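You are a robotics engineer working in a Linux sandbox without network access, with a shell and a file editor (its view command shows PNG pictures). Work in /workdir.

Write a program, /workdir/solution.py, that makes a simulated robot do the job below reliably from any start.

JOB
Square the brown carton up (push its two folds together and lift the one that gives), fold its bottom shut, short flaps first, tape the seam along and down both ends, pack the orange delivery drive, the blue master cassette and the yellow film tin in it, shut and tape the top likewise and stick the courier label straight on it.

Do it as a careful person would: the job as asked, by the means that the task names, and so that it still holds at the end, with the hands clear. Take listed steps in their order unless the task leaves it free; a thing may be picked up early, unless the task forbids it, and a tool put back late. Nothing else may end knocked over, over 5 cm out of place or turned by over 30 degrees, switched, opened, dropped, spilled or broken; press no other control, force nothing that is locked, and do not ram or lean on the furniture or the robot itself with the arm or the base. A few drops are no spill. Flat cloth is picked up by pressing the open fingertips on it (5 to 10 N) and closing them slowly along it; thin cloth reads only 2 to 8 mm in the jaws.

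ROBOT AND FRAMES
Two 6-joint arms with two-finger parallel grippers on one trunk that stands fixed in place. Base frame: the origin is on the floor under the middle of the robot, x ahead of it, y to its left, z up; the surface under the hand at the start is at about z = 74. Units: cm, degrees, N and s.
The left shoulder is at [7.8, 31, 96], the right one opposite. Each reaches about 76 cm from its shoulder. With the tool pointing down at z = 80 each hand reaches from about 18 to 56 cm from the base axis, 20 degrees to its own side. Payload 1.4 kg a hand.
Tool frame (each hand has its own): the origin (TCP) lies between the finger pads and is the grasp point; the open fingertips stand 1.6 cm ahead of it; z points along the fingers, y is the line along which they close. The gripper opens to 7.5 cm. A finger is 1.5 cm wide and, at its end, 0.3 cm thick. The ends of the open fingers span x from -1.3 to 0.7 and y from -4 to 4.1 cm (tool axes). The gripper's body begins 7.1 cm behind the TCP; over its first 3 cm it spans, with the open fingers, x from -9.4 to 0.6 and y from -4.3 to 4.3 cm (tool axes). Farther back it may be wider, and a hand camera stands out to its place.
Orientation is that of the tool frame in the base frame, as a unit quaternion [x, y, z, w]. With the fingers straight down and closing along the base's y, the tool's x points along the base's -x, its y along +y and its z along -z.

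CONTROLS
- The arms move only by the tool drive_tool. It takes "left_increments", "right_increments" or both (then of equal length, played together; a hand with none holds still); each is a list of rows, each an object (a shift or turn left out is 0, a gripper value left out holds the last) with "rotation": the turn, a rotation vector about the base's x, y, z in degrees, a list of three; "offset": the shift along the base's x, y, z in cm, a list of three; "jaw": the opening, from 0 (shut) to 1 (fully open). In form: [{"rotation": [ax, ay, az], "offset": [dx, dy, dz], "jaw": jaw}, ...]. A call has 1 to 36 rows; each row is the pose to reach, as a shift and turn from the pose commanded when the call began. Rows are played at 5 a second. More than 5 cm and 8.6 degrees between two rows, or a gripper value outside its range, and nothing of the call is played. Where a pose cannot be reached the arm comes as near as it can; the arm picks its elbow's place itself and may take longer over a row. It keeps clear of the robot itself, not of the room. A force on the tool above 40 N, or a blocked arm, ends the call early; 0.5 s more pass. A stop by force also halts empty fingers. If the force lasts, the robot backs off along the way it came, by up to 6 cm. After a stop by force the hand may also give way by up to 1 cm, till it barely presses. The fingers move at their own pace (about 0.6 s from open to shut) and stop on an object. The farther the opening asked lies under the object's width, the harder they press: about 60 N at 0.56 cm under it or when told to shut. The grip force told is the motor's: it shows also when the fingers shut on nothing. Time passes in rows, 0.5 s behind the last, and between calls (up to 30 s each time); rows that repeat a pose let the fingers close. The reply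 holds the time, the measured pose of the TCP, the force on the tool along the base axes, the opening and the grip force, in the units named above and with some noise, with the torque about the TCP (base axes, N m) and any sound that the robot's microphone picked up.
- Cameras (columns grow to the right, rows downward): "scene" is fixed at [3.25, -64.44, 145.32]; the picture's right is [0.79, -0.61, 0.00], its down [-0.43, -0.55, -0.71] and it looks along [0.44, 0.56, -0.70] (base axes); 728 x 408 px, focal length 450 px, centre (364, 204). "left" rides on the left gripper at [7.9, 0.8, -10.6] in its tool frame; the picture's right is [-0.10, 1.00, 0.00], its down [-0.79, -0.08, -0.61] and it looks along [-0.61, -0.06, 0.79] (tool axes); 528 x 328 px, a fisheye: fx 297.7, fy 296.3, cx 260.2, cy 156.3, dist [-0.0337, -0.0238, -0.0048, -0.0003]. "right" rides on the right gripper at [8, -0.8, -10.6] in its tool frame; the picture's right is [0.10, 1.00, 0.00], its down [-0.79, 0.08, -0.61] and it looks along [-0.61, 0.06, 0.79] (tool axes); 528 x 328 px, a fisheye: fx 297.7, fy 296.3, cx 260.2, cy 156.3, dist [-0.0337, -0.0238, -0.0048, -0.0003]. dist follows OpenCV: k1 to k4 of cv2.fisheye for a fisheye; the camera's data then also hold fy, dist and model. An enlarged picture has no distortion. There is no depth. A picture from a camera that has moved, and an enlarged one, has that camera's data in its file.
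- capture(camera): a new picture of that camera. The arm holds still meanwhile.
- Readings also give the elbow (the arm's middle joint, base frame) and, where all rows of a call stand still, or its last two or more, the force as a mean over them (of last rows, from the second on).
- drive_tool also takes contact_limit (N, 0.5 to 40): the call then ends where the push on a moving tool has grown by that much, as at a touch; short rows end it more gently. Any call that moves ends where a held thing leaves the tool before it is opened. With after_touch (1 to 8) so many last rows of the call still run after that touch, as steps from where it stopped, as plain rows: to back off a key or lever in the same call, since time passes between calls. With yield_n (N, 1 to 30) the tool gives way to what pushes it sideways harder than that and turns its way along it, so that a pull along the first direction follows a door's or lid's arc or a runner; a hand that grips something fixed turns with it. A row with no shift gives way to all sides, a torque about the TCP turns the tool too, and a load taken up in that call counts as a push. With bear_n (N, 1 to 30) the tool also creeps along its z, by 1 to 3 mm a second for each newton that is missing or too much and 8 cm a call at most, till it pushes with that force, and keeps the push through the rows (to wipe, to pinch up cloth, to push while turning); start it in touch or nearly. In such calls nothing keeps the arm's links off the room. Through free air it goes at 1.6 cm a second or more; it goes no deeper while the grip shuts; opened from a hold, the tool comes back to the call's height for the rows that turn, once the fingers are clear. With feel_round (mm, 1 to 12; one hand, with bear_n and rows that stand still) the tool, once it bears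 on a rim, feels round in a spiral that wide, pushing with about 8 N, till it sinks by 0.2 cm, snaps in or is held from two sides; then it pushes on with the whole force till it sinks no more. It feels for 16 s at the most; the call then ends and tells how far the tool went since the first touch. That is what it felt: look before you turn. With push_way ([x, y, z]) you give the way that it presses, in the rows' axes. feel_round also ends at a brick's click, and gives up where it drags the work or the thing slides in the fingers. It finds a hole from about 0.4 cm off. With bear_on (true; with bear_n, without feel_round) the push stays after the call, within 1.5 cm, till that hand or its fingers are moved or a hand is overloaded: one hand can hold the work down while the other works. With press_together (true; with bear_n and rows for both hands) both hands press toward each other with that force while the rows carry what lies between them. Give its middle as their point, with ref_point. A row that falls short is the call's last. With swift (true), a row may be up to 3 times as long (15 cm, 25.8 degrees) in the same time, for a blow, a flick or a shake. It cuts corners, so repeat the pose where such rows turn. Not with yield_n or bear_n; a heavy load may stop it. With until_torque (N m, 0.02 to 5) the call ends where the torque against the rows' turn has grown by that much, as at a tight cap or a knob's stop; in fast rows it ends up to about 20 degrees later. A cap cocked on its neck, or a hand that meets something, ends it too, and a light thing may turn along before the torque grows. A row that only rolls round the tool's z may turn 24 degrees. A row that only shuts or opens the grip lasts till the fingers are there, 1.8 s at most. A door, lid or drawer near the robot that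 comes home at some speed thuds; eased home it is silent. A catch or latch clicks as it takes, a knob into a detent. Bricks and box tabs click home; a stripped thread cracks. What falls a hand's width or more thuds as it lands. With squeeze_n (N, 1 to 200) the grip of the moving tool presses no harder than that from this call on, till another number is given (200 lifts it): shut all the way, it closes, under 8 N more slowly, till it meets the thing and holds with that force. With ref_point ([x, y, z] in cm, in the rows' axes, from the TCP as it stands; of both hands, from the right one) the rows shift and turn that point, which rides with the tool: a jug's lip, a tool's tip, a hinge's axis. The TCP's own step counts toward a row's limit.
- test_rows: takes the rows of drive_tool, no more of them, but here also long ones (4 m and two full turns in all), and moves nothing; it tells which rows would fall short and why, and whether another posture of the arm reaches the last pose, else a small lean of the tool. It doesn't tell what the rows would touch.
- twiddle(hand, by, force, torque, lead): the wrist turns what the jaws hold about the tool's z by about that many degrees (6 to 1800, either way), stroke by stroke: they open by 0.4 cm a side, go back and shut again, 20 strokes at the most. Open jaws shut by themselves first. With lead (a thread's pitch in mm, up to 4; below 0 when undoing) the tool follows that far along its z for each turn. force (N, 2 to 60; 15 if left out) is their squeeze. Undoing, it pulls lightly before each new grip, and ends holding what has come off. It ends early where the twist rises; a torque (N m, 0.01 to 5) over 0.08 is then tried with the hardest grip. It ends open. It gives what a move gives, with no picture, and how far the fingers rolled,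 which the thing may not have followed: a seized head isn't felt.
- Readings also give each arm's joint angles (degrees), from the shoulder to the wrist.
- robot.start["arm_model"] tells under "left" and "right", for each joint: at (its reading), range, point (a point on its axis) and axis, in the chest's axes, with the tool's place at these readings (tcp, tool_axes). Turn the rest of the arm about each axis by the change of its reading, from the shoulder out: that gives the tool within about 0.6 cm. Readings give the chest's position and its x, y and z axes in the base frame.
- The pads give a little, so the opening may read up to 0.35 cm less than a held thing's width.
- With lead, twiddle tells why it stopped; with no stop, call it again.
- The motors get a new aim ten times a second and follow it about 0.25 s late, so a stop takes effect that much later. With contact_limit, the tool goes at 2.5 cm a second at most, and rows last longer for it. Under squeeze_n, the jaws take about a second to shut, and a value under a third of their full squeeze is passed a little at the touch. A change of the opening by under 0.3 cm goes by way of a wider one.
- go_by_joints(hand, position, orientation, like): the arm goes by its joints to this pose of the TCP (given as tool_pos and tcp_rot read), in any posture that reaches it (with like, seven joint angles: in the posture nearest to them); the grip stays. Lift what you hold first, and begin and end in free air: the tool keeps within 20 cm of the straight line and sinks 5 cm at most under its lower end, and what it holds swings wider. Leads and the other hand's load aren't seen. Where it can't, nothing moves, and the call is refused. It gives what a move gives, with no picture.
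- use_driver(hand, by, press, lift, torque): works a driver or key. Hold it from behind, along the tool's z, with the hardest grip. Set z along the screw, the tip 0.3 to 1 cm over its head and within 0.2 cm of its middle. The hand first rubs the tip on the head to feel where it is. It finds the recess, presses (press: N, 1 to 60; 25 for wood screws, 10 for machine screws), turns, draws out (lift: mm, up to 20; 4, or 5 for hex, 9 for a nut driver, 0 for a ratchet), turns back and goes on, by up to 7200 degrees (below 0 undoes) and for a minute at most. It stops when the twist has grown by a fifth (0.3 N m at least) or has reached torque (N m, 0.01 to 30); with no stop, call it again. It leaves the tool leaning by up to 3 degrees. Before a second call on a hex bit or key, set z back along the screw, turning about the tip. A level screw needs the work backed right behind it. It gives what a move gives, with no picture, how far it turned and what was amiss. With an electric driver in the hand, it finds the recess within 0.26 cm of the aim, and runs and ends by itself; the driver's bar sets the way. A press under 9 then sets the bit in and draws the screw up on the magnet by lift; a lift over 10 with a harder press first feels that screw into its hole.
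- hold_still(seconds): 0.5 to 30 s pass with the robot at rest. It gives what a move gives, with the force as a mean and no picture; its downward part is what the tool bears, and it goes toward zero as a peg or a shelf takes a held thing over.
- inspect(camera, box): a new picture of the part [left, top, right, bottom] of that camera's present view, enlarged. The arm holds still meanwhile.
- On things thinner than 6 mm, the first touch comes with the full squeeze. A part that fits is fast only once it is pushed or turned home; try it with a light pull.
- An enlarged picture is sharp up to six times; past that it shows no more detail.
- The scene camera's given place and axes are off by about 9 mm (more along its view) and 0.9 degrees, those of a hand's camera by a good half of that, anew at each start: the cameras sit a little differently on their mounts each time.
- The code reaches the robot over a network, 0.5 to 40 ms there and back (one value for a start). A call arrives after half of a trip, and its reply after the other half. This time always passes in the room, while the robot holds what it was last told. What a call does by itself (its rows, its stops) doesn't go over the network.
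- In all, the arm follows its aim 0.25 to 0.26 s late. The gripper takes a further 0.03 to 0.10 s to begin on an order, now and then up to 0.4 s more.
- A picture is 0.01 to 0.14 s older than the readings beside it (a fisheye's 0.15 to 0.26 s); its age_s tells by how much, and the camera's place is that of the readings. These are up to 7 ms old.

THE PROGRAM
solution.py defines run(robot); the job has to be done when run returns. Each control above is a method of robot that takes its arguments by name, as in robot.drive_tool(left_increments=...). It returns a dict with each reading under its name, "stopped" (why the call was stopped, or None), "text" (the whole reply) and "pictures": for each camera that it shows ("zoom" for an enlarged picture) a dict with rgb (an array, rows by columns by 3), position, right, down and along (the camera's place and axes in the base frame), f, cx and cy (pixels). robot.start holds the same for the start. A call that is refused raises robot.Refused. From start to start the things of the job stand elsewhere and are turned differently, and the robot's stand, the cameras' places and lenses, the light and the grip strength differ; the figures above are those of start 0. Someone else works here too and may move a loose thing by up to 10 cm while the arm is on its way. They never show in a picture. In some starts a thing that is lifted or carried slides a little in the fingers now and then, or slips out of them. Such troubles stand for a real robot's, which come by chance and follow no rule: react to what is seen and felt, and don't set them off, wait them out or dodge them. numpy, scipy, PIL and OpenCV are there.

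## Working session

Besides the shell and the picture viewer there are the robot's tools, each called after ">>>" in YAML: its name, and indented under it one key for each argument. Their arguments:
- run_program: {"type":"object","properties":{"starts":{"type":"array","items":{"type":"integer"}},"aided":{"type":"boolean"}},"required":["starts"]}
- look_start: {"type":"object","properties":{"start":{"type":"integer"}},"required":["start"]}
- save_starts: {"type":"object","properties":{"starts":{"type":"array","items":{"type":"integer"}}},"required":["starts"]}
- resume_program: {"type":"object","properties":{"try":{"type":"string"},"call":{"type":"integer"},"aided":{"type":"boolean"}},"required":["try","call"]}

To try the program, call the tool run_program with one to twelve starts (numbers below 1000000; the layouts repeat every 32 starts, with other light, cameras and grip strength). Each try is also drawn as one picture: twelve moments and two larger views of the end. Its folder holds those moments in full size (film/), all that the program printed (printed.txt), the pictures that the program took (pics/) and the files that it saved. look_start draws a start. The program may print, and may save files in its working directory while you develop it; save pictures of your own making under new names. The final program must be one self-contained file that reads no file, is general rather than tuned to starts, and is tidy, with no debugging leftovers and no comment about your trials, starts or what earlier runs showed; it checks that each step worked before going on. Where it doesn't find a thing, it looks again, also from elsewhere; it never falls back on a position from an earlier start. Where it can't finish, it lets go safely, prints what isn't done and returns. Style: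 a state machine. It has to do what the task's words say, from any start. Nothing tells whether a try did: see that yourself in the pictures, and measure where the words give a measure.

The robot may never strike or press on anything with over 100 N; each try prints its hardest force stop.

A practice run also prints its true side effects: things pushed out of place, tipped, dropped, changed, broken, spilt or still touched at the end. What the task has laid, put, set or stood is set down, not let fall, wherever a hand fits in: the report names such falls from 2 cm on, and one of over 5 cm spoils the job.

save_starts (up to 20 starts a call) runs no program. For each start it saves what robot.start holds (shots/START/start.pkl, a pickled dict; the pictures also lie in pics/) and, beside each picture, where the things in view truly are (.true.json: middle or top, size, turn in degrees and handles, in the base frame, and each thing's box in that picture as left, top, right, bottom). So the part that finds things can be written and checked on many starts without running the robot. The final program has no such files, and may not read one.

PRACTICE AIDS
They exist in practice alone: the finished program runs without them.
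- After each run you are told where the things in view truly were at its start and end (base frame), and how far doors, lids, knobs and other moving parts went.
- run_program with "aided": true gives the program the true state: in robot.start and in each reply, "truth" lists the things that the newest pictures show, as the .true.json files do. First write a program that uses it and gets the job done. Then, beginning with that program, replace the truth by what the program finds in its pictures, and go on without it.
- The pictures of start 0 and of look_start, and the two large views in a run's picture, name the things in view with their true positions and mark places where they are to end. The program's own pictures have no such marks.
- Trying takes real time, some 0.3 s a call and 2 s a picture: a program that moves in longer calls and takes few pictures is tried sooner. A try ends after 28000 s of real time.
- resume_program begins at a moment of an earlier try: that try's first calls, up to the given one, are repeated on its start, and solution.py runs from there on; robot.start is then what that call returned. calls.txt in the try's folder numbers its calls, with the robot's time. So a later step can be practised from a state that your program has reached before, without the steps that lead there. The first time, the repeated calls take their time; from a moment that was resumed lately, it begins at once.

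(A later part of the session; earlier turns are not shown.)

View /workdir/runs/086_start232/film.png

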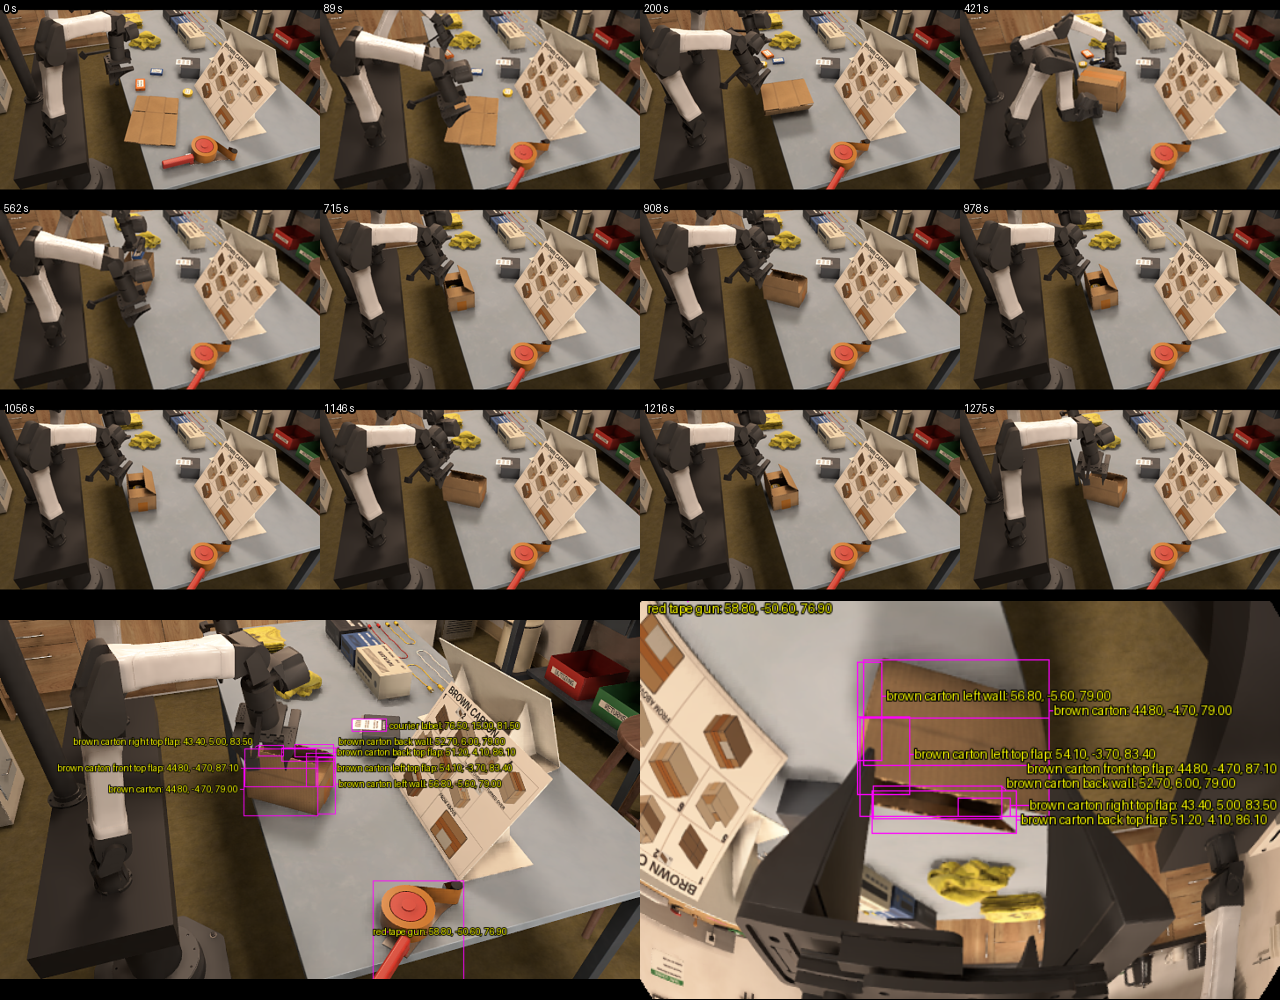

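```bash
cd /workdir && awk '$2>690 && $2<860{printf "%s %s %s | ", $1,$2,substr($4,1,4)}' runs/086_start232/calls.txt; echo; ls runs/086_start232/pics | grep png | awk -F_ '$1>520 && $1<640' | tr '\n' ' '; cat src/c_pilot.py
```

```text
492 690.7 driv | 493 692.0 driv | 494 694.0 driv | 495 695.9 driv | 496 696.9 hold | 497 696.9 capt | 498 697.0 capt | 499 698.0 hold | 500 698.0 capt | 501 701.9 driv | 502 703.8 driv | 503 706.2 driv | 504 709.1 driv | 505 710.9 driv | 506 713.1 driv | 507 714.1 hold | 508 714.1 capt | 509 714.2 capt | 510 715.2 hold | 511 715.2 capt | 512 718.8 driv | 513 720.7 driv | 514 722.7 driv | 515 726.2 driv | 516 728.6 driv | 517 730.4 driv | 518 733.7 driv | 519 735.4 driv | 520 737.0 driv | 521 738.0 hold | 522 738.0 capt | 523 738.1 capt | 524 739.1 hold | 525 739.2 capt | 526 742.8 driv | 527 745.0 driv | 528 746.5 driv | 529 747.4 driv | 530 749.9 driv | 531 751.7 driv | 532 753.0 driv | 533 755.1 driv | 534 756.8 driv | 535 757.8 hold | 536 757.8 capt | 537 757.9 capt | 538 759.0 hold | 539 759.0 capt | 540 762.8 driv | 541 765.5 driv | 542 768.1 driv | 543 771.3 driv | 544 772.5 driv | 545 773.7 driv | 546 774.8 driv | 547 775.5 driv | 548 776.6 driv | 549 777.6 driv | 550 780.5 driv | 551 782.6 driv | 552 784.8 driv | 553 786.6 driv | 554 787.6 hold | 555 787.6 capt | 556 787.6 capt | 557 788.7 hold | 558 788.7 capt | 559 792.2 driv | 560 794.5 driv | 561 795.5 hold | 562 795.5 capt | 563 795.6 capt | 564 796.6 hold | 565 796.6 capt | 566 800.9 driv | 567 802.9 driv | 568 804.4 driv | 569 805.6 driv | 570 808.3 driv | 571 810.1 driv | 572 811.4 driv | 573 814.0 driv | 574 815.7 driv | 575 816.7 hold | 576 816.7 capt | 577 816.8 capt | 578 817.9 hold | 579 817.9 capt | 580 821.6 driv | 581 823.7 driv | 582 826.0 driv | 583 829.0 driv |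 584 830.8 driv | 585 833.0 driv | 586 834.0 hold | 587 834.0 capt | 588 834.1 capt | 589 835.1 hold | 590 835.2 capt | 591 839.1 driv | 592 841.1 driv | 593 843.0 driv | 594 846.6 driv | 595 849.0 driv | 596 850.7 driv | 597 854.1 driv | 598 855.7 driv | 599 857.2 driv | 600 858.2 hold | 601 858.2 capt | 602 858.3 capt | 603 859.4 hold | 604 859.4 capt | 
521_right.png 523_scene.png 527_left.png 528_right.png 530_scene.png 541_left.png 542_right.png 544_scene.png 552_left.png 553_right.png 555_scene.png 566_left.png 567_right.png 569_scene.png 580_left.png 581_right.png 583_scene.png 599_left.png 600_right.png 602_scene.png 606_left.png 607_right.png 609_scene.png 620_left.png 621_right.png 623_scene.png 631_left.png 632_right.png 634_scene.png # ---------------------------------------------------------------- finding poses and ways that keep clear

class Pilot:
    """Rates poses by the room that they leave, picks among plans, and takes the hands through free air."""

    AMPLE = 1.5
    ELBOW = 38.0  # with the elbow bent less than this, the force reading is wild
    # Balls that fill a hand, in the tool frame: x, y, z, radius, and the share of the opening that adds to y.
    HAND = np.array([(x, side * y, z, radius, side * share)
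                     for x, y, z, radius, share in ((-0.3, 0.1, 1.1, 0.6, 0.5), (-1.0, 0.2, -1.2, 1.2, 0.5),
                                                    (-2.0, 0.4, -4.2, 1.8, 0.5), (-4.6, 0.4, -3.2, 1.4, 0.5),
                                                    (-8.0, 0.5, -5.6, 1.6, 0.5), (-1.0, 2.8, -8.7, 1.8, 0),
                                                    (-7.8, 2.8, -8.7, 1.8, 0))
                     for side in (1, -1)]
                    + [(-4.4, 0, -12.5, 3.5, 0), (3.5, 0, -12.2, 1.2, 0), (8.7, 0, -11.6, 2.5, 0)])
    FINGERS = 6  # so many of the balls are the fingers' ends

    def __init__(self, arms, things):
        self.arms, self.things = arms, things
        self.cargo = {hand: np.empty((0, 4)) for hand in HANDS}  # balls round what a hand carries

    def solids(self, *spared):
        return Solids([part for thing in self.things if thing not in spared and thing.values is not None
                       for part in thing.parts()])

    def balls(self, hand, joints, opening, laden=True):
        """Centres and radii of balls round a hand, its cargo, upper arm, wrist and forearm."""
        pose, points, axes = self.arms.model[hand].chain(joints)
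        own = np.vstack([self.HAND[:, :4] + np.outer(self.HAND[:, 4], (0, opening, 0, 0))] + [self.cargo[hand]] * laden)
        elbow = points[2] + 6 * unit(np.cross(points[3] - points[2], axes[2]))
        wrist = points[4] + np.outer((-3.5, 2.0), SIDE[hand] * axes[4])
        centres = np.vstack([pose @ own[:, :3], np.linspace(points[1], points[2], 5)[2:], wrist, np.linspace(points[3], elbow, 4)])
        return centres, np.r_[own[:, 3], 4.5, 4.5, 6.0, 4.0, 4.5, 6.0, 4.0, 4.0, 5.0]

    def busy(self, hand):
        return self.arms.aim[hand].force.any() or len(self.cargo[hand]) > 0

    def margin(self, step, avoid=None, opening=0.0, beside=None):
        """The least room in cm at a step, to joint limits (at five degrees a cm), the robot, the table and solids.

        `beside` holds the balls of hands that stay where they are.
        """
        rooms, shapes = [], dict(beside or {})
        for hand, pose in step.items():
            model = self.arms.model[hand]
            joints = model.posture(pose)
            centres, radii = self.balls(hand, joints, opening)
            short = np.linalg.norm(centres[:2].mean(0) - pose @ self.HAND[:2, :3].mean(0))
            rooms.append((centres[:, 2] - radii)[self.FINGERS:len(self.HAND)].min() - TABLE + 1.0)
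            if avoid:
                rooms.append((avoid.distance(centres) - radii).min())
            ordered = self.arms.strained(hand, joints, pose)
            if pose.force.any():
                centres = self.balls(hand, ordered, opening)[0]
            shapes[hand] = (centres, radii)
            trunk = np.linalg.norm(np.maximum(centres[:, ::2] - (14.2, 84.5), 0), axis=1)
            shoulder = np.linalg.norm(np.maximum(centres - model.points[0], (-99, -99, 4)) - 4 * Z, axis=1) - 5
            pole = np.linalg.norm(centres[:, :2] - (-1.5, 0), axis=1) + 1.5
            rooms += [(np.min([trunk, shoulder, pole], 0) - radii).min() - 1.5,
                      min(model.room(joints) - 3, model.room(ordered) - 3, min(joints[2], ordered[2]) - self.ELBOW) / 5 - short]
        if len(shapes) == 2:
            rooms.append(self.apart(*shapes.values()))
        return min(rooms)

    @staticmethod
    def apart(first, second):
        distances = np.linalg.norm(first[0][:, None] - second[0], axis=-1)
        return (distances - 1.2 * (first[1][:, None] + second[1])).min()

    def choose(self, plan, avoid=None, opening=0.0, **ranges):
        """The values, early in their ranges, with which plan(**values) gives steps with ample room; and that room."""
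        best = (-math.inf, None, None)
        beside = {hand: self.balls(hand, self.arms.joints(hand), self.arms.width(hand)) for hand in HANDS if self.busy(hand)}
        for ranks in sorted(itertools.product(*(range(len(values)) for values in ranges.values())), key=sum):
            cost, room = 0.08 * sum(ranks), self.AMPLE
            if room - cost <= best[0]:
                break
            choice = {name: values[rank] for (name, values), rank in zip(ranges.items(), ranks)}
            for step in plan(**choice):
                room = min(room, self.margin(step, avoid, opening, beside))
                if room - cost <= best[0]:
                    break
            else:
                best = (room - cost, choice, room)
        return best[1:]

    def steps(self, plan, *rooms, **ranges):
        """The steps of the plan with the values that choose() picks."""
        return plan(**self.choose(plan, *rooms, **ranges)[0])

    def pair(self, plan, *rooms, **ranges):
        """Steps for both hands together, each with the values that suit it."""
        return together(*(self.steps(plan, *rooms, hand=[hand], **ranges) for hand in HANDS))

    def bent(self, hand, pose):
        """Joint angles for a pose, with the hand drawn toward the shoulder as far as it takes to keep the elbow bent."""
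        joints = self.arms.model[hand].solve(pose, 6.0)[0]
        return joints + max(self.ELBOW + 8 - joints[2], 0) * vec(0, -0.5, 1, -0.5, 0, 0)

    def way(self, hand, places, goal, opening):
        """Poses from a hand's place to the goal that keep clear of the things and the other arm; and the room lacking."""
        arms, model, other = self.arms, self.arms.model[hand], OTHER[hand]
        begin, avoid = places[hand].shifted(NOTHING), self.solids()
        beside = self.balls(other, arms.model[other].solve(places[other])[0], arms.width(other))

        def room(pose):
            return self.margin({hand: pose}, avoid, opening, {other: beside})

        def ladder(pose):
            return np.array([model.solve(pose)[0]] + [self.bent(hand, pose.shifted(3 * k * Z)) for k in range(1, 10)])

        ends = [(pose.p, room(pose) - 0.3) for pose in (begin, goal)]
        ups, downs, rise = ladder(begin), ladder(goal), round((goal.p[2] - begin.p[2]) / 3)
        routes = []
        for up, down in {(0, 0), (1, 1), (3, 0), (0, 3), *((k + max(rise, 0), k + max(-rise, 0)) for k in (0, 1, 2, 4, 6))}:
            first, last = ups[:up + 1], downs[:down + 1][::-1]
            for shoulder, elbow in ((0, 0), (-15, 0), (-25, 22)):
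                middle = (first[-1] + last[0]) / 2 + (0, shoulder, elbow, 0, 0, 0)
                routes.append(np.vstack([first, middle, last]))
        best = (math.inf, None, None)
        for knots in sorted(routes, key=lambda knots: np.abs(np.diff(knots, axis=0)).max(1).sum()):
            legs = np.abs(np.diff(knots, axis=0)).max(1)
            cost, poses = 0.01 * legs.sum(), []
            for joints in np.vstack([np.linspace(a, b, int(leg / 5) + 2)[1:] for a, b, leg in zip(knots, knots[1:], legs)]):
                if cost >= best[0]:
                    break
                poses.append(model.chain(joints)[0])
                wanted = min(2.0, *(least + 0.3 * np.linalg.norm(poses[-1].p - end) for end, least in ends))
                cost += max(0.0, wanted - room(poses[-1])) ** 2
            if cost < best[0]:
                best = (cost, poses[:-1] + [goal], cost - 0.01 * legs.sum())
        return best[1], best[2] + max(0.0, -self.apart(self.balls(hand, downs[0], opening), beside)) ** 2

    def go(self, step, jaws=None, speed=22.0):
        """Take the hands to a step through free air, one after the other; an idle hand makes way if it has to."""
        arms, jaws = self.arms, jaws or {}
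        for hand in step:
            arms.anchor(hand)
        orders = [list(order) for order in itertools.permutations(step.items())]
        orders += [[(other, self.parked(other)), *order] for order in orders for other in [OTHER[order[0][0]]]
                   if not self.busy(other)]
        best = (math.inf, None)
        for order in orders:
            places, legs, lack = dict(arms.aim), [], 0.0
            for hand, goal in order:
                if hand in jaws or (places[hand].gap(goal) > (0.1, 0.5)).any():
                    poses, lacking = self.way(hand, places, goal, max(arms.width(hand), jaws.get(hand, 0)))
                    places[hand], lack = goal, lack + lacking
                    legs.append((hand, poses))
            best = min(best, (lack, legs), key=lambda option: option[0])
            if lack < 0.5:
                break
        for hand, poses in best[1]:
            arms.move(*({hand: pose} for pose in poses), speed=speed, spin=41, stride=10.5, jaws={hand: jaws[hand]} if hand in jaws else {})

    @staticmethod
    def parked(hand):
        return finger(hand, (34, 36 * SIDE[hand], 95), 15)

    def park(self, *hands):
        self.go({hand: self.parked(hand) for hand in hands or HANDS})

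    def outward(self, hand, point):
        """The heading from a hand's shoulder to a point."""
        return heading(point - self.arms.model[hand].points[0])

    def reach(self, hand, points):
        """The level distance from a hand's shoulder to points."""
        return np.linalg.norm((points - self.arms.model[hand].points[0])[..., :2], axis=-1)
```

```bash
cd /workdir && d=runs/086_start232/pics; ls $d | grep scene.png | awk -F_ '$1>430 && $1<530' | tr '\n' ' '; awk '$2>600 && $2<700{printf "%s %s %s | ", $1,$2,substr($4,1,1)}' runs/086_start232/calls.txt; python3 - <<'E'
import cv2,numpy as np,glob
d='/workdir/runs/086_start232/pics/'
fs=sorted(f for f in glob.glob(d+'*_scene.png') if 450<int(f.split('/')[-1][:3])<625)[-12:]
ims=[]
for f in fs:
    im=cv2.imread(f)[70:250,250:450]; im=cv2.resize(im,None,fx=1.6,fy=1.6); cv2.putText(im,f.split('/')[-1][:3],(4,18),0,.6,(0,255,255),2); ims.append(im)
cv2.imwrite('/tmp/m.png',np.vstack([np.hstack(ims[i:i+4]) for i in (0,4,8)]))
E
```

```text
465_scene.png 475_scene.png 489_scene.png 503_scene.png 523_scene.png 434 600.7 d | 435 604.2 d | 436 606.6 d | 437 608.3 d | 438 611.7 d | 439 613.1 d | 440 615.4 d | 441 616.5 h | 442 616.5 c | 443 616.5 c | 444 617.6 h | 445 617.6 c | 446 620.5 d | 447 623.7 d | 448 625.2 d | 449 626.3 d | 450 629.9 d | 451 631.2 d | 452 632.5 d | 453 634.6 d | 454 636.3 d | 455 637.3 h | 456 637.3 c | 457 637.4 c | 458 638.4 h | 459 638.4 c | 460 641.2 d | 461 643.7 d | 462 646.2 d | 463 647.8 d | 464 652.0 d | 465 653.2 d | 466 654.3 d | 467 655.5 d | 468 656.7 d | 469 657.8 d | 470 658.7 d | 471 661.5 d | 472 663.6 d | 473 665.8 d | 474 667.5 d | 475 668.5 h | 476 668.6 c | 477 668.6 c | 478 669.7 h | 479 669.7 c | 480 671.8 d | 481 674.0 d | 482 675.0 h | 483 675.0 c | 484 675.1 c | 485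 676.1 h | 486 676.1 c | 487 679.8 d | 488 682.8 d | 489 684.3 d | 490 685.2 d | 491 689.4 d | 492 690.7 d | 493 692.0 d | 494 694.0 d | 495 695.9 d | 496 696.9 h | 497 696.9 c | 498 697.0 c | 499 698.0 h | 500 698.0 c | 
```

View /tmp/m.png

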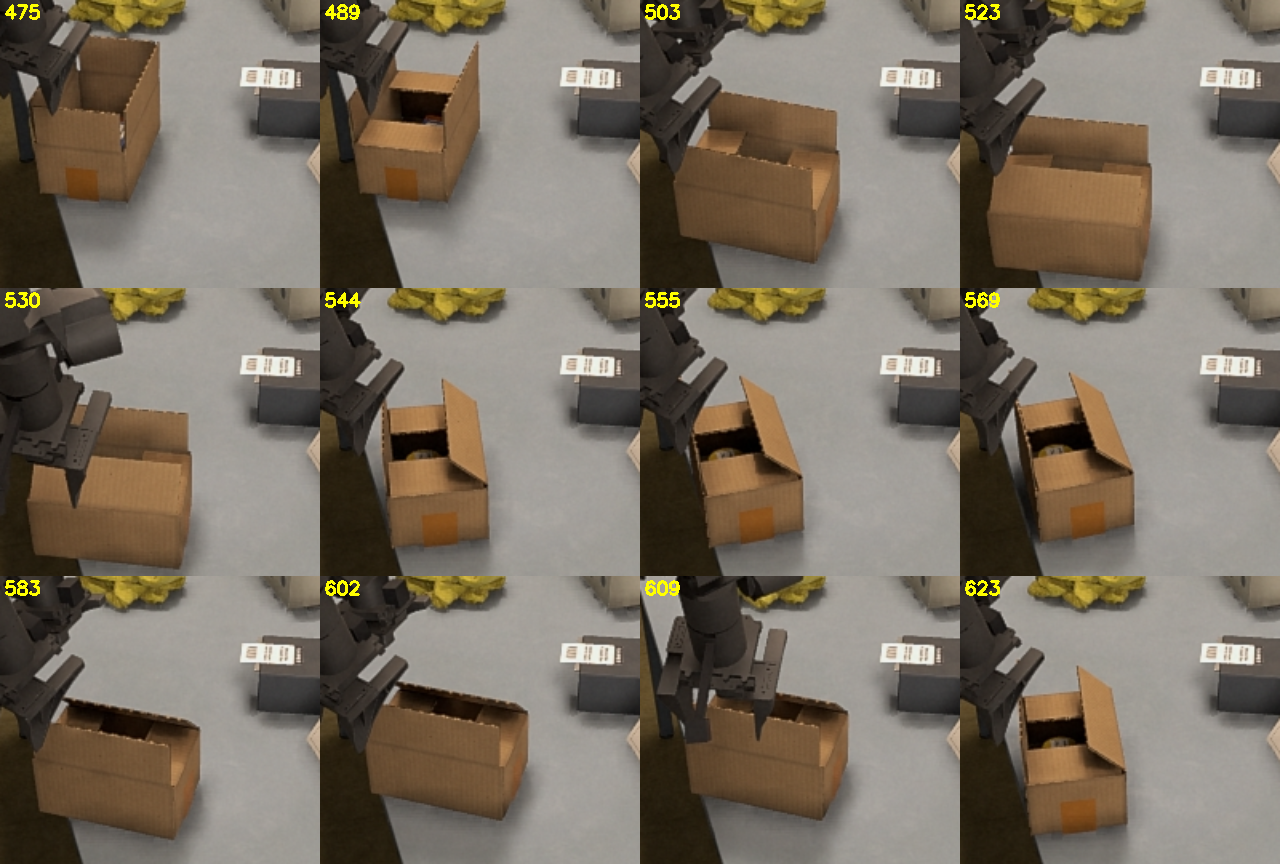

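```bash
cd /workdir && python3 - <<'E'
import cv2,numpy as np,glob
d='/workdir/runs/086_start232/pics/'
ims=[]
for f in ('500_left','520_left','541_left','552_right'):
    im=cv2.imread(d+f+'.png'); im=cv2.resize(im,(640,398)); cv2.putText(im,f,(4,18),0,.6,(0,255,255),2); ims.append(im)
for f,(y,x) in (('523_scene',(130,265)),('555_scene',(115,265))):
    im=cv2.imread(d+f+'.png')[y:y+75,x:x+120]; im=cv2.resize(im,(640,398),interpolation=cv2.INTER_CUBIC); cv2.putText(im,f,(4,18),0,.6,(0,255,255),2); ims.append(im)
cv2.imwrite('/tmp/m.png',np.vstack([np.hstack(ims[i:i+2]) for i in (0,2,4)]))
E
grep -h "== short_flaps" runs/08[2-5]_start*/log.txt | grep -v "p-\?1[78]" | sed 's/.*box//' | awk '{print $5,$9}' | sort | uniq -c | sort -k2 | head -60
```

```text
      2 th87 81/94/-1/-1
     12 th87 82/92/-1/-1
      1 th87 82/93/-1/-1
      2 th87 82/94/-1/-1
      2 th87 89/92/-1/-1
      1 th87 89/93/-1/-1
      1 th87 89/94/-1/-1
      3 th87 90/91/-1/-1
     12 th87 90/92/-1/-1
      5 th87 90/93/-1/-1
      2 th87 90/94/-1/-1
      1 th87 91/92/-1/-1
      1 th89 83/83/-1/-1[ WARN:0@0.051] global loadsave.cpp:275 findDecoder imread_('/workdir/runs/086_start232/pics/552_right.png'): can't open/read file: check file path/integrity
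Traceback (most recent call last):
  File "<stdin>", line 5, in <module>
cv2.error: OpenCV(4.12.0) /io/opencv/modules/imgproc/src/resize.cpp:4208: error: (-215:Assertion failed) !ssize.empty() in function 'resize'
```

View /tmp/m.png

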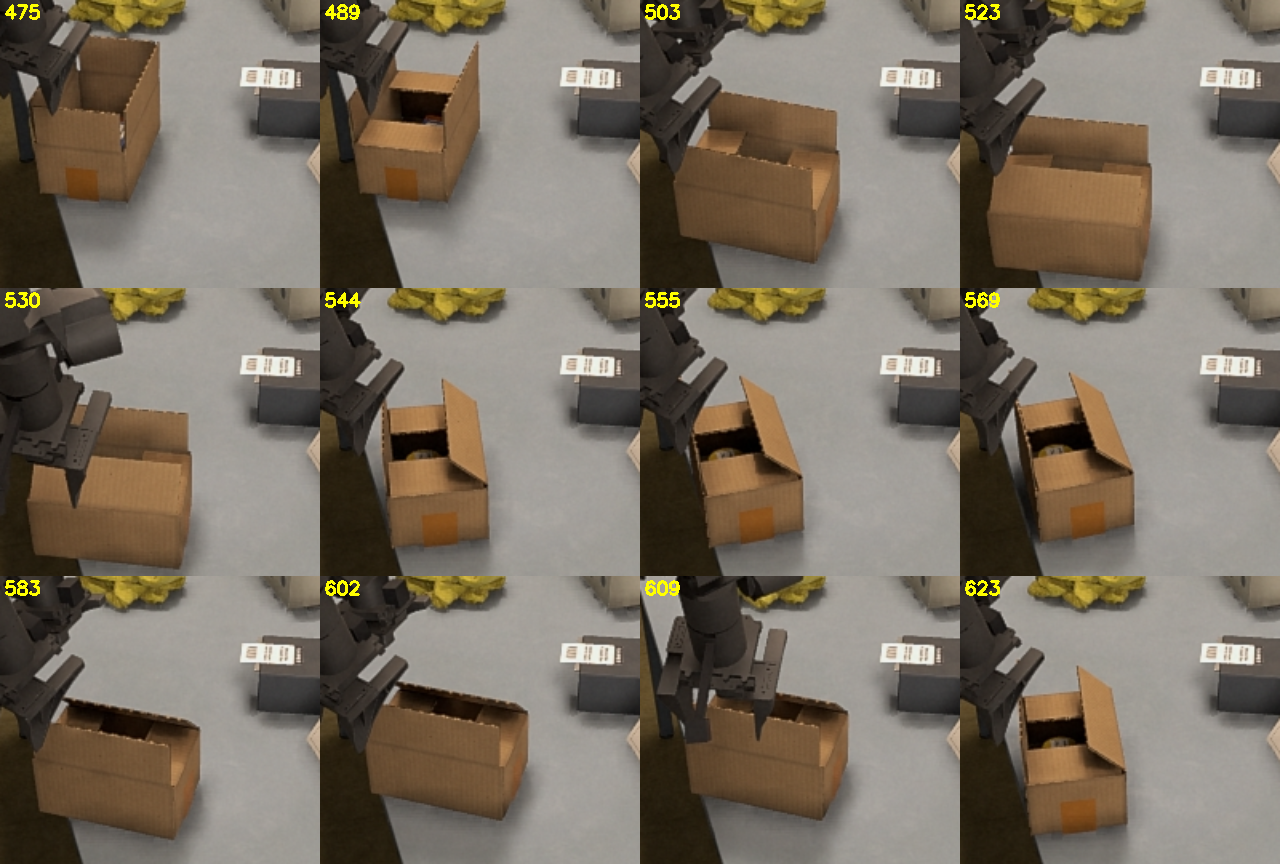

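```bash
cd /workdir && python3 - <<'E'
import cv2,numpy as np,glob
d='/workdir/runs/086_start232/pics/'
ims=[]
for f in ('500_left','520_left'):
    im=cv2.imread(d+f+'.png'); im=cv2.resize(im,(640,398)); cv2.putText(im,f,(4,18),0,.6,(0,255,255),2); ims.append(im)
for f,(y,x) in (('523_scene',(130,255)),('555_scene',(120,265))):
    im=cv2.imread(d+f+'.png')[y:y+75,x:x+120]; im=cv2.resize(im,(640,398),interpolation=cv2.INTER_CUBIC); cv2.putText(im,f,(4,18),0,.6,(0,255,255),2); ims.append(im)
cv2.imwrite('/tmp/m2.png',np.vstack([np.hstack(ims[i:i+2]) for i in (0,2)]))
E
grep -h "== short_flaps" runs/08[2-5]_start*/log.txt | sed 's/.*box//' | awk '$1 ~ /,79/ {print $5,$NF}' | sort | uniq -c | awk '{printf "%s×%s %s | ",$1,$2,$3}'; echo; sed -n 1,110p src/b_things.py | sed -n '/class Carton/,/class Gun/p'
```

```text
2×th87 81/94/-1/-1 | 12×th87 82/92/-1/-1 | 1×th87 82/93/-1/-1 | 2×th87 82/94/-1/-1 | 2×th87 89/92/-1/-1 | 1×th87 89/93/-1/-1 | 1×th87 89/94/-1/-1 | 3×th87 90/91/-1/-1 | 12×th87 90/92/-1/-1 | 5×th87 90/93/-1/-1 | 2×th87 90/94/-1/-1 | 1×th87 91/92/-1/-1 | 1×th89 83/83/-1/-1 | 
class Carton(Thing):
    """The carton. Its values are x, y, the heading of the long walls and the angle between neighbouring walls.

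    `lying`, it rests on a long wall, whose middle x and y give. Standing, it rests on open flaps or (`floored`) on
    its shut bottom; `short` and `long` then tell how far the upper flaps are folded, from 0 (open) to 90 (shut).
    """

    LENGTH, WIDTH, CARD, FLAP, SHORT_HINGE, LONG_HINGE = 20.0, 13.0, 0.35, 6.65, 4.45, 4.8
    FLAT, AJAR, SLANTED = 2.0, 14.0, 48.0  # between the walls: as it comes, once the creases have given, and sprung back from square
    CREASED, SPRUNG = 28.0, 45.0  # the short flaps once they hold the carton square, and the long ones when let go

    def __init__(self):
        super().__init__("carton", [], {"card": range(9)})
        self.lying, self.floored, self.taped, self.short, self.long = True, False, False, 0, 0
```

View /tmp/m2.png

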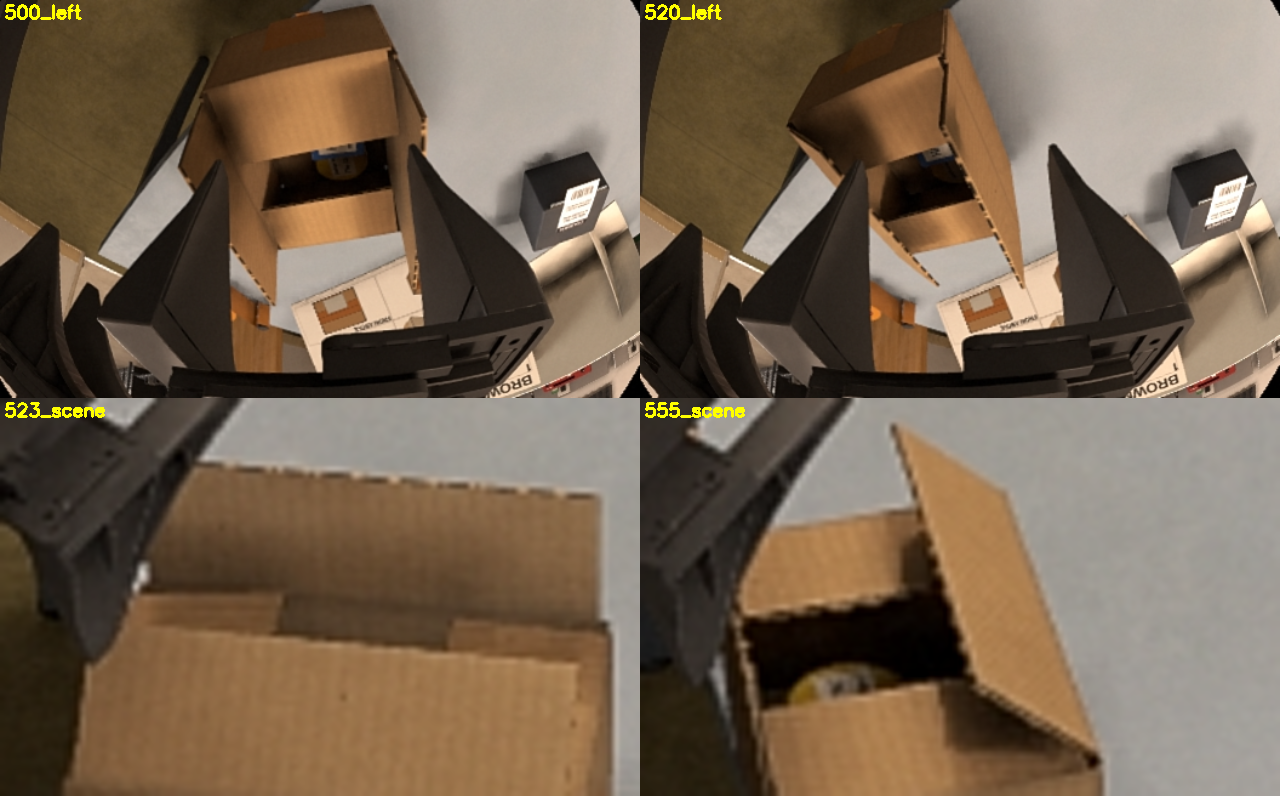

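```bash
cd /workdir && grep -h "== short_flaps" runs/085_start1[45]0/log.txt | cut -c1-200; grep -n "def carton" -A16 src/z_dev.py; for f in runs/08[2-5]_start*/log.txt; do grep -h "== short_flaps" $f | tail -1 | sed 's/.*box//' | awk -v f=$f '{printf "%s %s %s %s| ", substr(f,6,12),$5,$7,$9}'; done
```

```text
#175 t232 == short_flaps L[11.5,13.3,8.3] F0,-0,0 w7.5| R[-6.9,15.7,8.1] F-0,0,1 w7.5|  box 42.8,-4.4,85.4 y-4 r0 p180 th87 bot 104/105/-1/-1 top 0/0/3/0
#441 t622 == short_flaps L[1.4,14.1,13.5] F0,0,0 w7.5| R[-15.4,3.9,10.8] F-0,0,0 w7.5|  box 42.2,5.9,79.0 y-210 r-0 p-0 th87 bot 89?/89/90?/90? top 90/91/-1/-1
#166 t227 == short_flaps L[13.9,10.7,8.1] F1,0,1 w7.5| R[-5.2,9.9,7.4] F-1,-0,-1 w7.5|  box 41.9,-7.4,85.4 y5 r0 p180 th87 bot 104/105/-1/-1
#427 t593 == short_flaps L[0.4,14.0,13.5] F0,0,0 w7.5| R[-16.0,3.2,10.7] F-0,0,1 w7.5|  box 41.6,7.3,79.0 y-31 r0 p-0 th87 bot 90/93?/90?/90? top 89/94/-1/-1
57:    def carton(self):
58-        T = self.T
59-        def a(n): return ('%d' % T[n]['now'] + ('' if n in self.fresh else '?')) if n in T else '-'
60-        if 'left wall' not in T: return ''
61-        try: B, th = true_box(T, self.fresh)
62-        except Exception: return 'box?'
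63-        return ('box %s y%.0f r%.0f p%.0f th%.0f bot %s top %s' % (','.join('%.1f' % x for x in B.p), heading(B.R[:, 0]) - 90, math.degrees(math.asin(B.R[2, 0])), math.degrees(math.atan2(B.R[2, 1], B.R[2, 2])), th,
64-            '/'.join(a(w + ' bottom flap') for w in ('left', 'right', 'front', 'back')), '/'.join(a(w + ' top flap') for w in ('left', 'right', 'front', 'back')))).replace('/-', '/0', 2 * ('right top flap' not in T)).replace('/0?', '/0').replace(' 0?', ' 0').replace(' bot 0/0/0/0', '').replace(' top 0/0/0/0', '')
65-
66-def proj(p,P):
67-    d=P-p['position']; z=d@p['along']; return p['cx']+p['f']*(d@p['right'])/z, p['cy']+p['f']*(d@p['down'])/z
68-def snap(s,c,cm=22):
69-    sc=s.rec[0]['reply']['pictures']['scene']; c=np.array(c,float)
70-    w=min(203,cm*sc['f']/((c-sc['position'])@sc['along']))
71-    u,v=proj(sc,c); u=min(max(u,w*1.78),728-w*1.78); v=min(max(v,w),408-w)
72-    return s.inspect(camera='scene',box=[int(u-w*1.78),int(v-w),int(u+w*1.78),int(v+w)])
73-
082_start26/ th87 90?/89/90/90? 90/91/-1/-1| 082_start29/ th87 89/92?/90?/90 81/94/-1/-1| 082_start54/ th87 89/89?/90?/90? 82/92/-1/-1| 082_start55/ th87 89/89?/90?/90? 82/92/-1/-1| 082_start56/ th87 90/93?/90?/90? 89/92/-1/-1| 082_start57/ th87 90/96?/90?/90? 90/93/-1/-1| 082_start58/ th87 105/106/-1/-1 0/0/3/0| 082_start60/ th87 89?/89/90/90 90/92/-1/-1| 082_start61/ th87 89/90?/90?/90? 82/92/-1/-1| 082_start62/ th87 89/91?/90?/90 89/92/-1/-1| 082_start63/ th87 90?/89/90/90? 90/92/-1/-1| 083_start128 th87 90?/90/90?/90? 90/92/-1/-1| 083_start130 th87 90?/89/90/90? 90/92/-1/-1| 083_start131 th87 89/89?/90?/90? 82/92/-1/-1| 083_start132 th87 90/95?/90?/90 82/94/-1/-1| 083_start135 th87 90/95?/90?/90 90/94/-1/-1| 083_start137 th87 89/90?/90/90 82/92/-1/-1| 083_start139 th87 90/94?/90?/90 90/92/-1/-1|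 083_start146 th87 89/89?/90?/90? 82/92/-1/-1| 083_start158 th87 89?/89/90?/90 90/92/-1/-1| 083_start58/ th87 90?/90/90?/90? 90/92/-1/-1| 083_start59/ th87 90/97?/90?/90 90/94/-1/-1| 084_start129 th87 90?/90/90?/90? 90/92/-1/-1| 084_start133 th87 90/94?/90?/90 90/93/-1/-1| 084_start134 th87 94?/90/90/90? 91/92/-1/-1| 084_start136 th87 89/91?/90?/90 82/93/-1/-1| 084_start138 th89 89?/89/90?/90? 83/83/-1/-1| 084_start140 th87 90?/90/90?/90? 90/92/-1/-1| 084_start141 th87 90/90?/90?/90? 90/92/-1/-1| 084_start142 th87 90/94?/90?/90? 90/93/-1/-1| 084_start143 th87 89/92?/90?/90? 82/92/-1/-1| 084_start144 th87 89/92?/90?/90 82/92/-1/-1| 084_start145 th87 89?/89/90/90? 90/92/-1/-1| 084_start147 th87 90/96?/90?/90 90/93/-1/-1| 085_start134 th87 89/89?/90?/90 82/92/-1/-1| 085_start140 th87 89?/89/90?/90? 90/91/-1/-1| 085_start147 th87 90/96?/90?/90 90/93/-1/-1| 085_start148 th87 89/89?/90?/90 82/92/-1/-1| 085_start149 th87 89/89?/90?/90 82/94/-1/-1| 085_start150 th87 90/93?/90?/90? 89/94/-1/-1| 085_start151 th87 89/90?/90/90 81/94/-1/-1| 085_start152 th87 90/93?/90?/90? 89/93/-1/-1| 085_start153 th87 89/90?/90?/90? 82/92/-1/-1| 085_start156 th87 90?/89/90/90 90/91/-1/-1| 085_start157 th87 89/90?/90?/90 82/92/-1/-1| 085_start159 th87 90?/89/90/90? 90/92/-1/-1| 
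```

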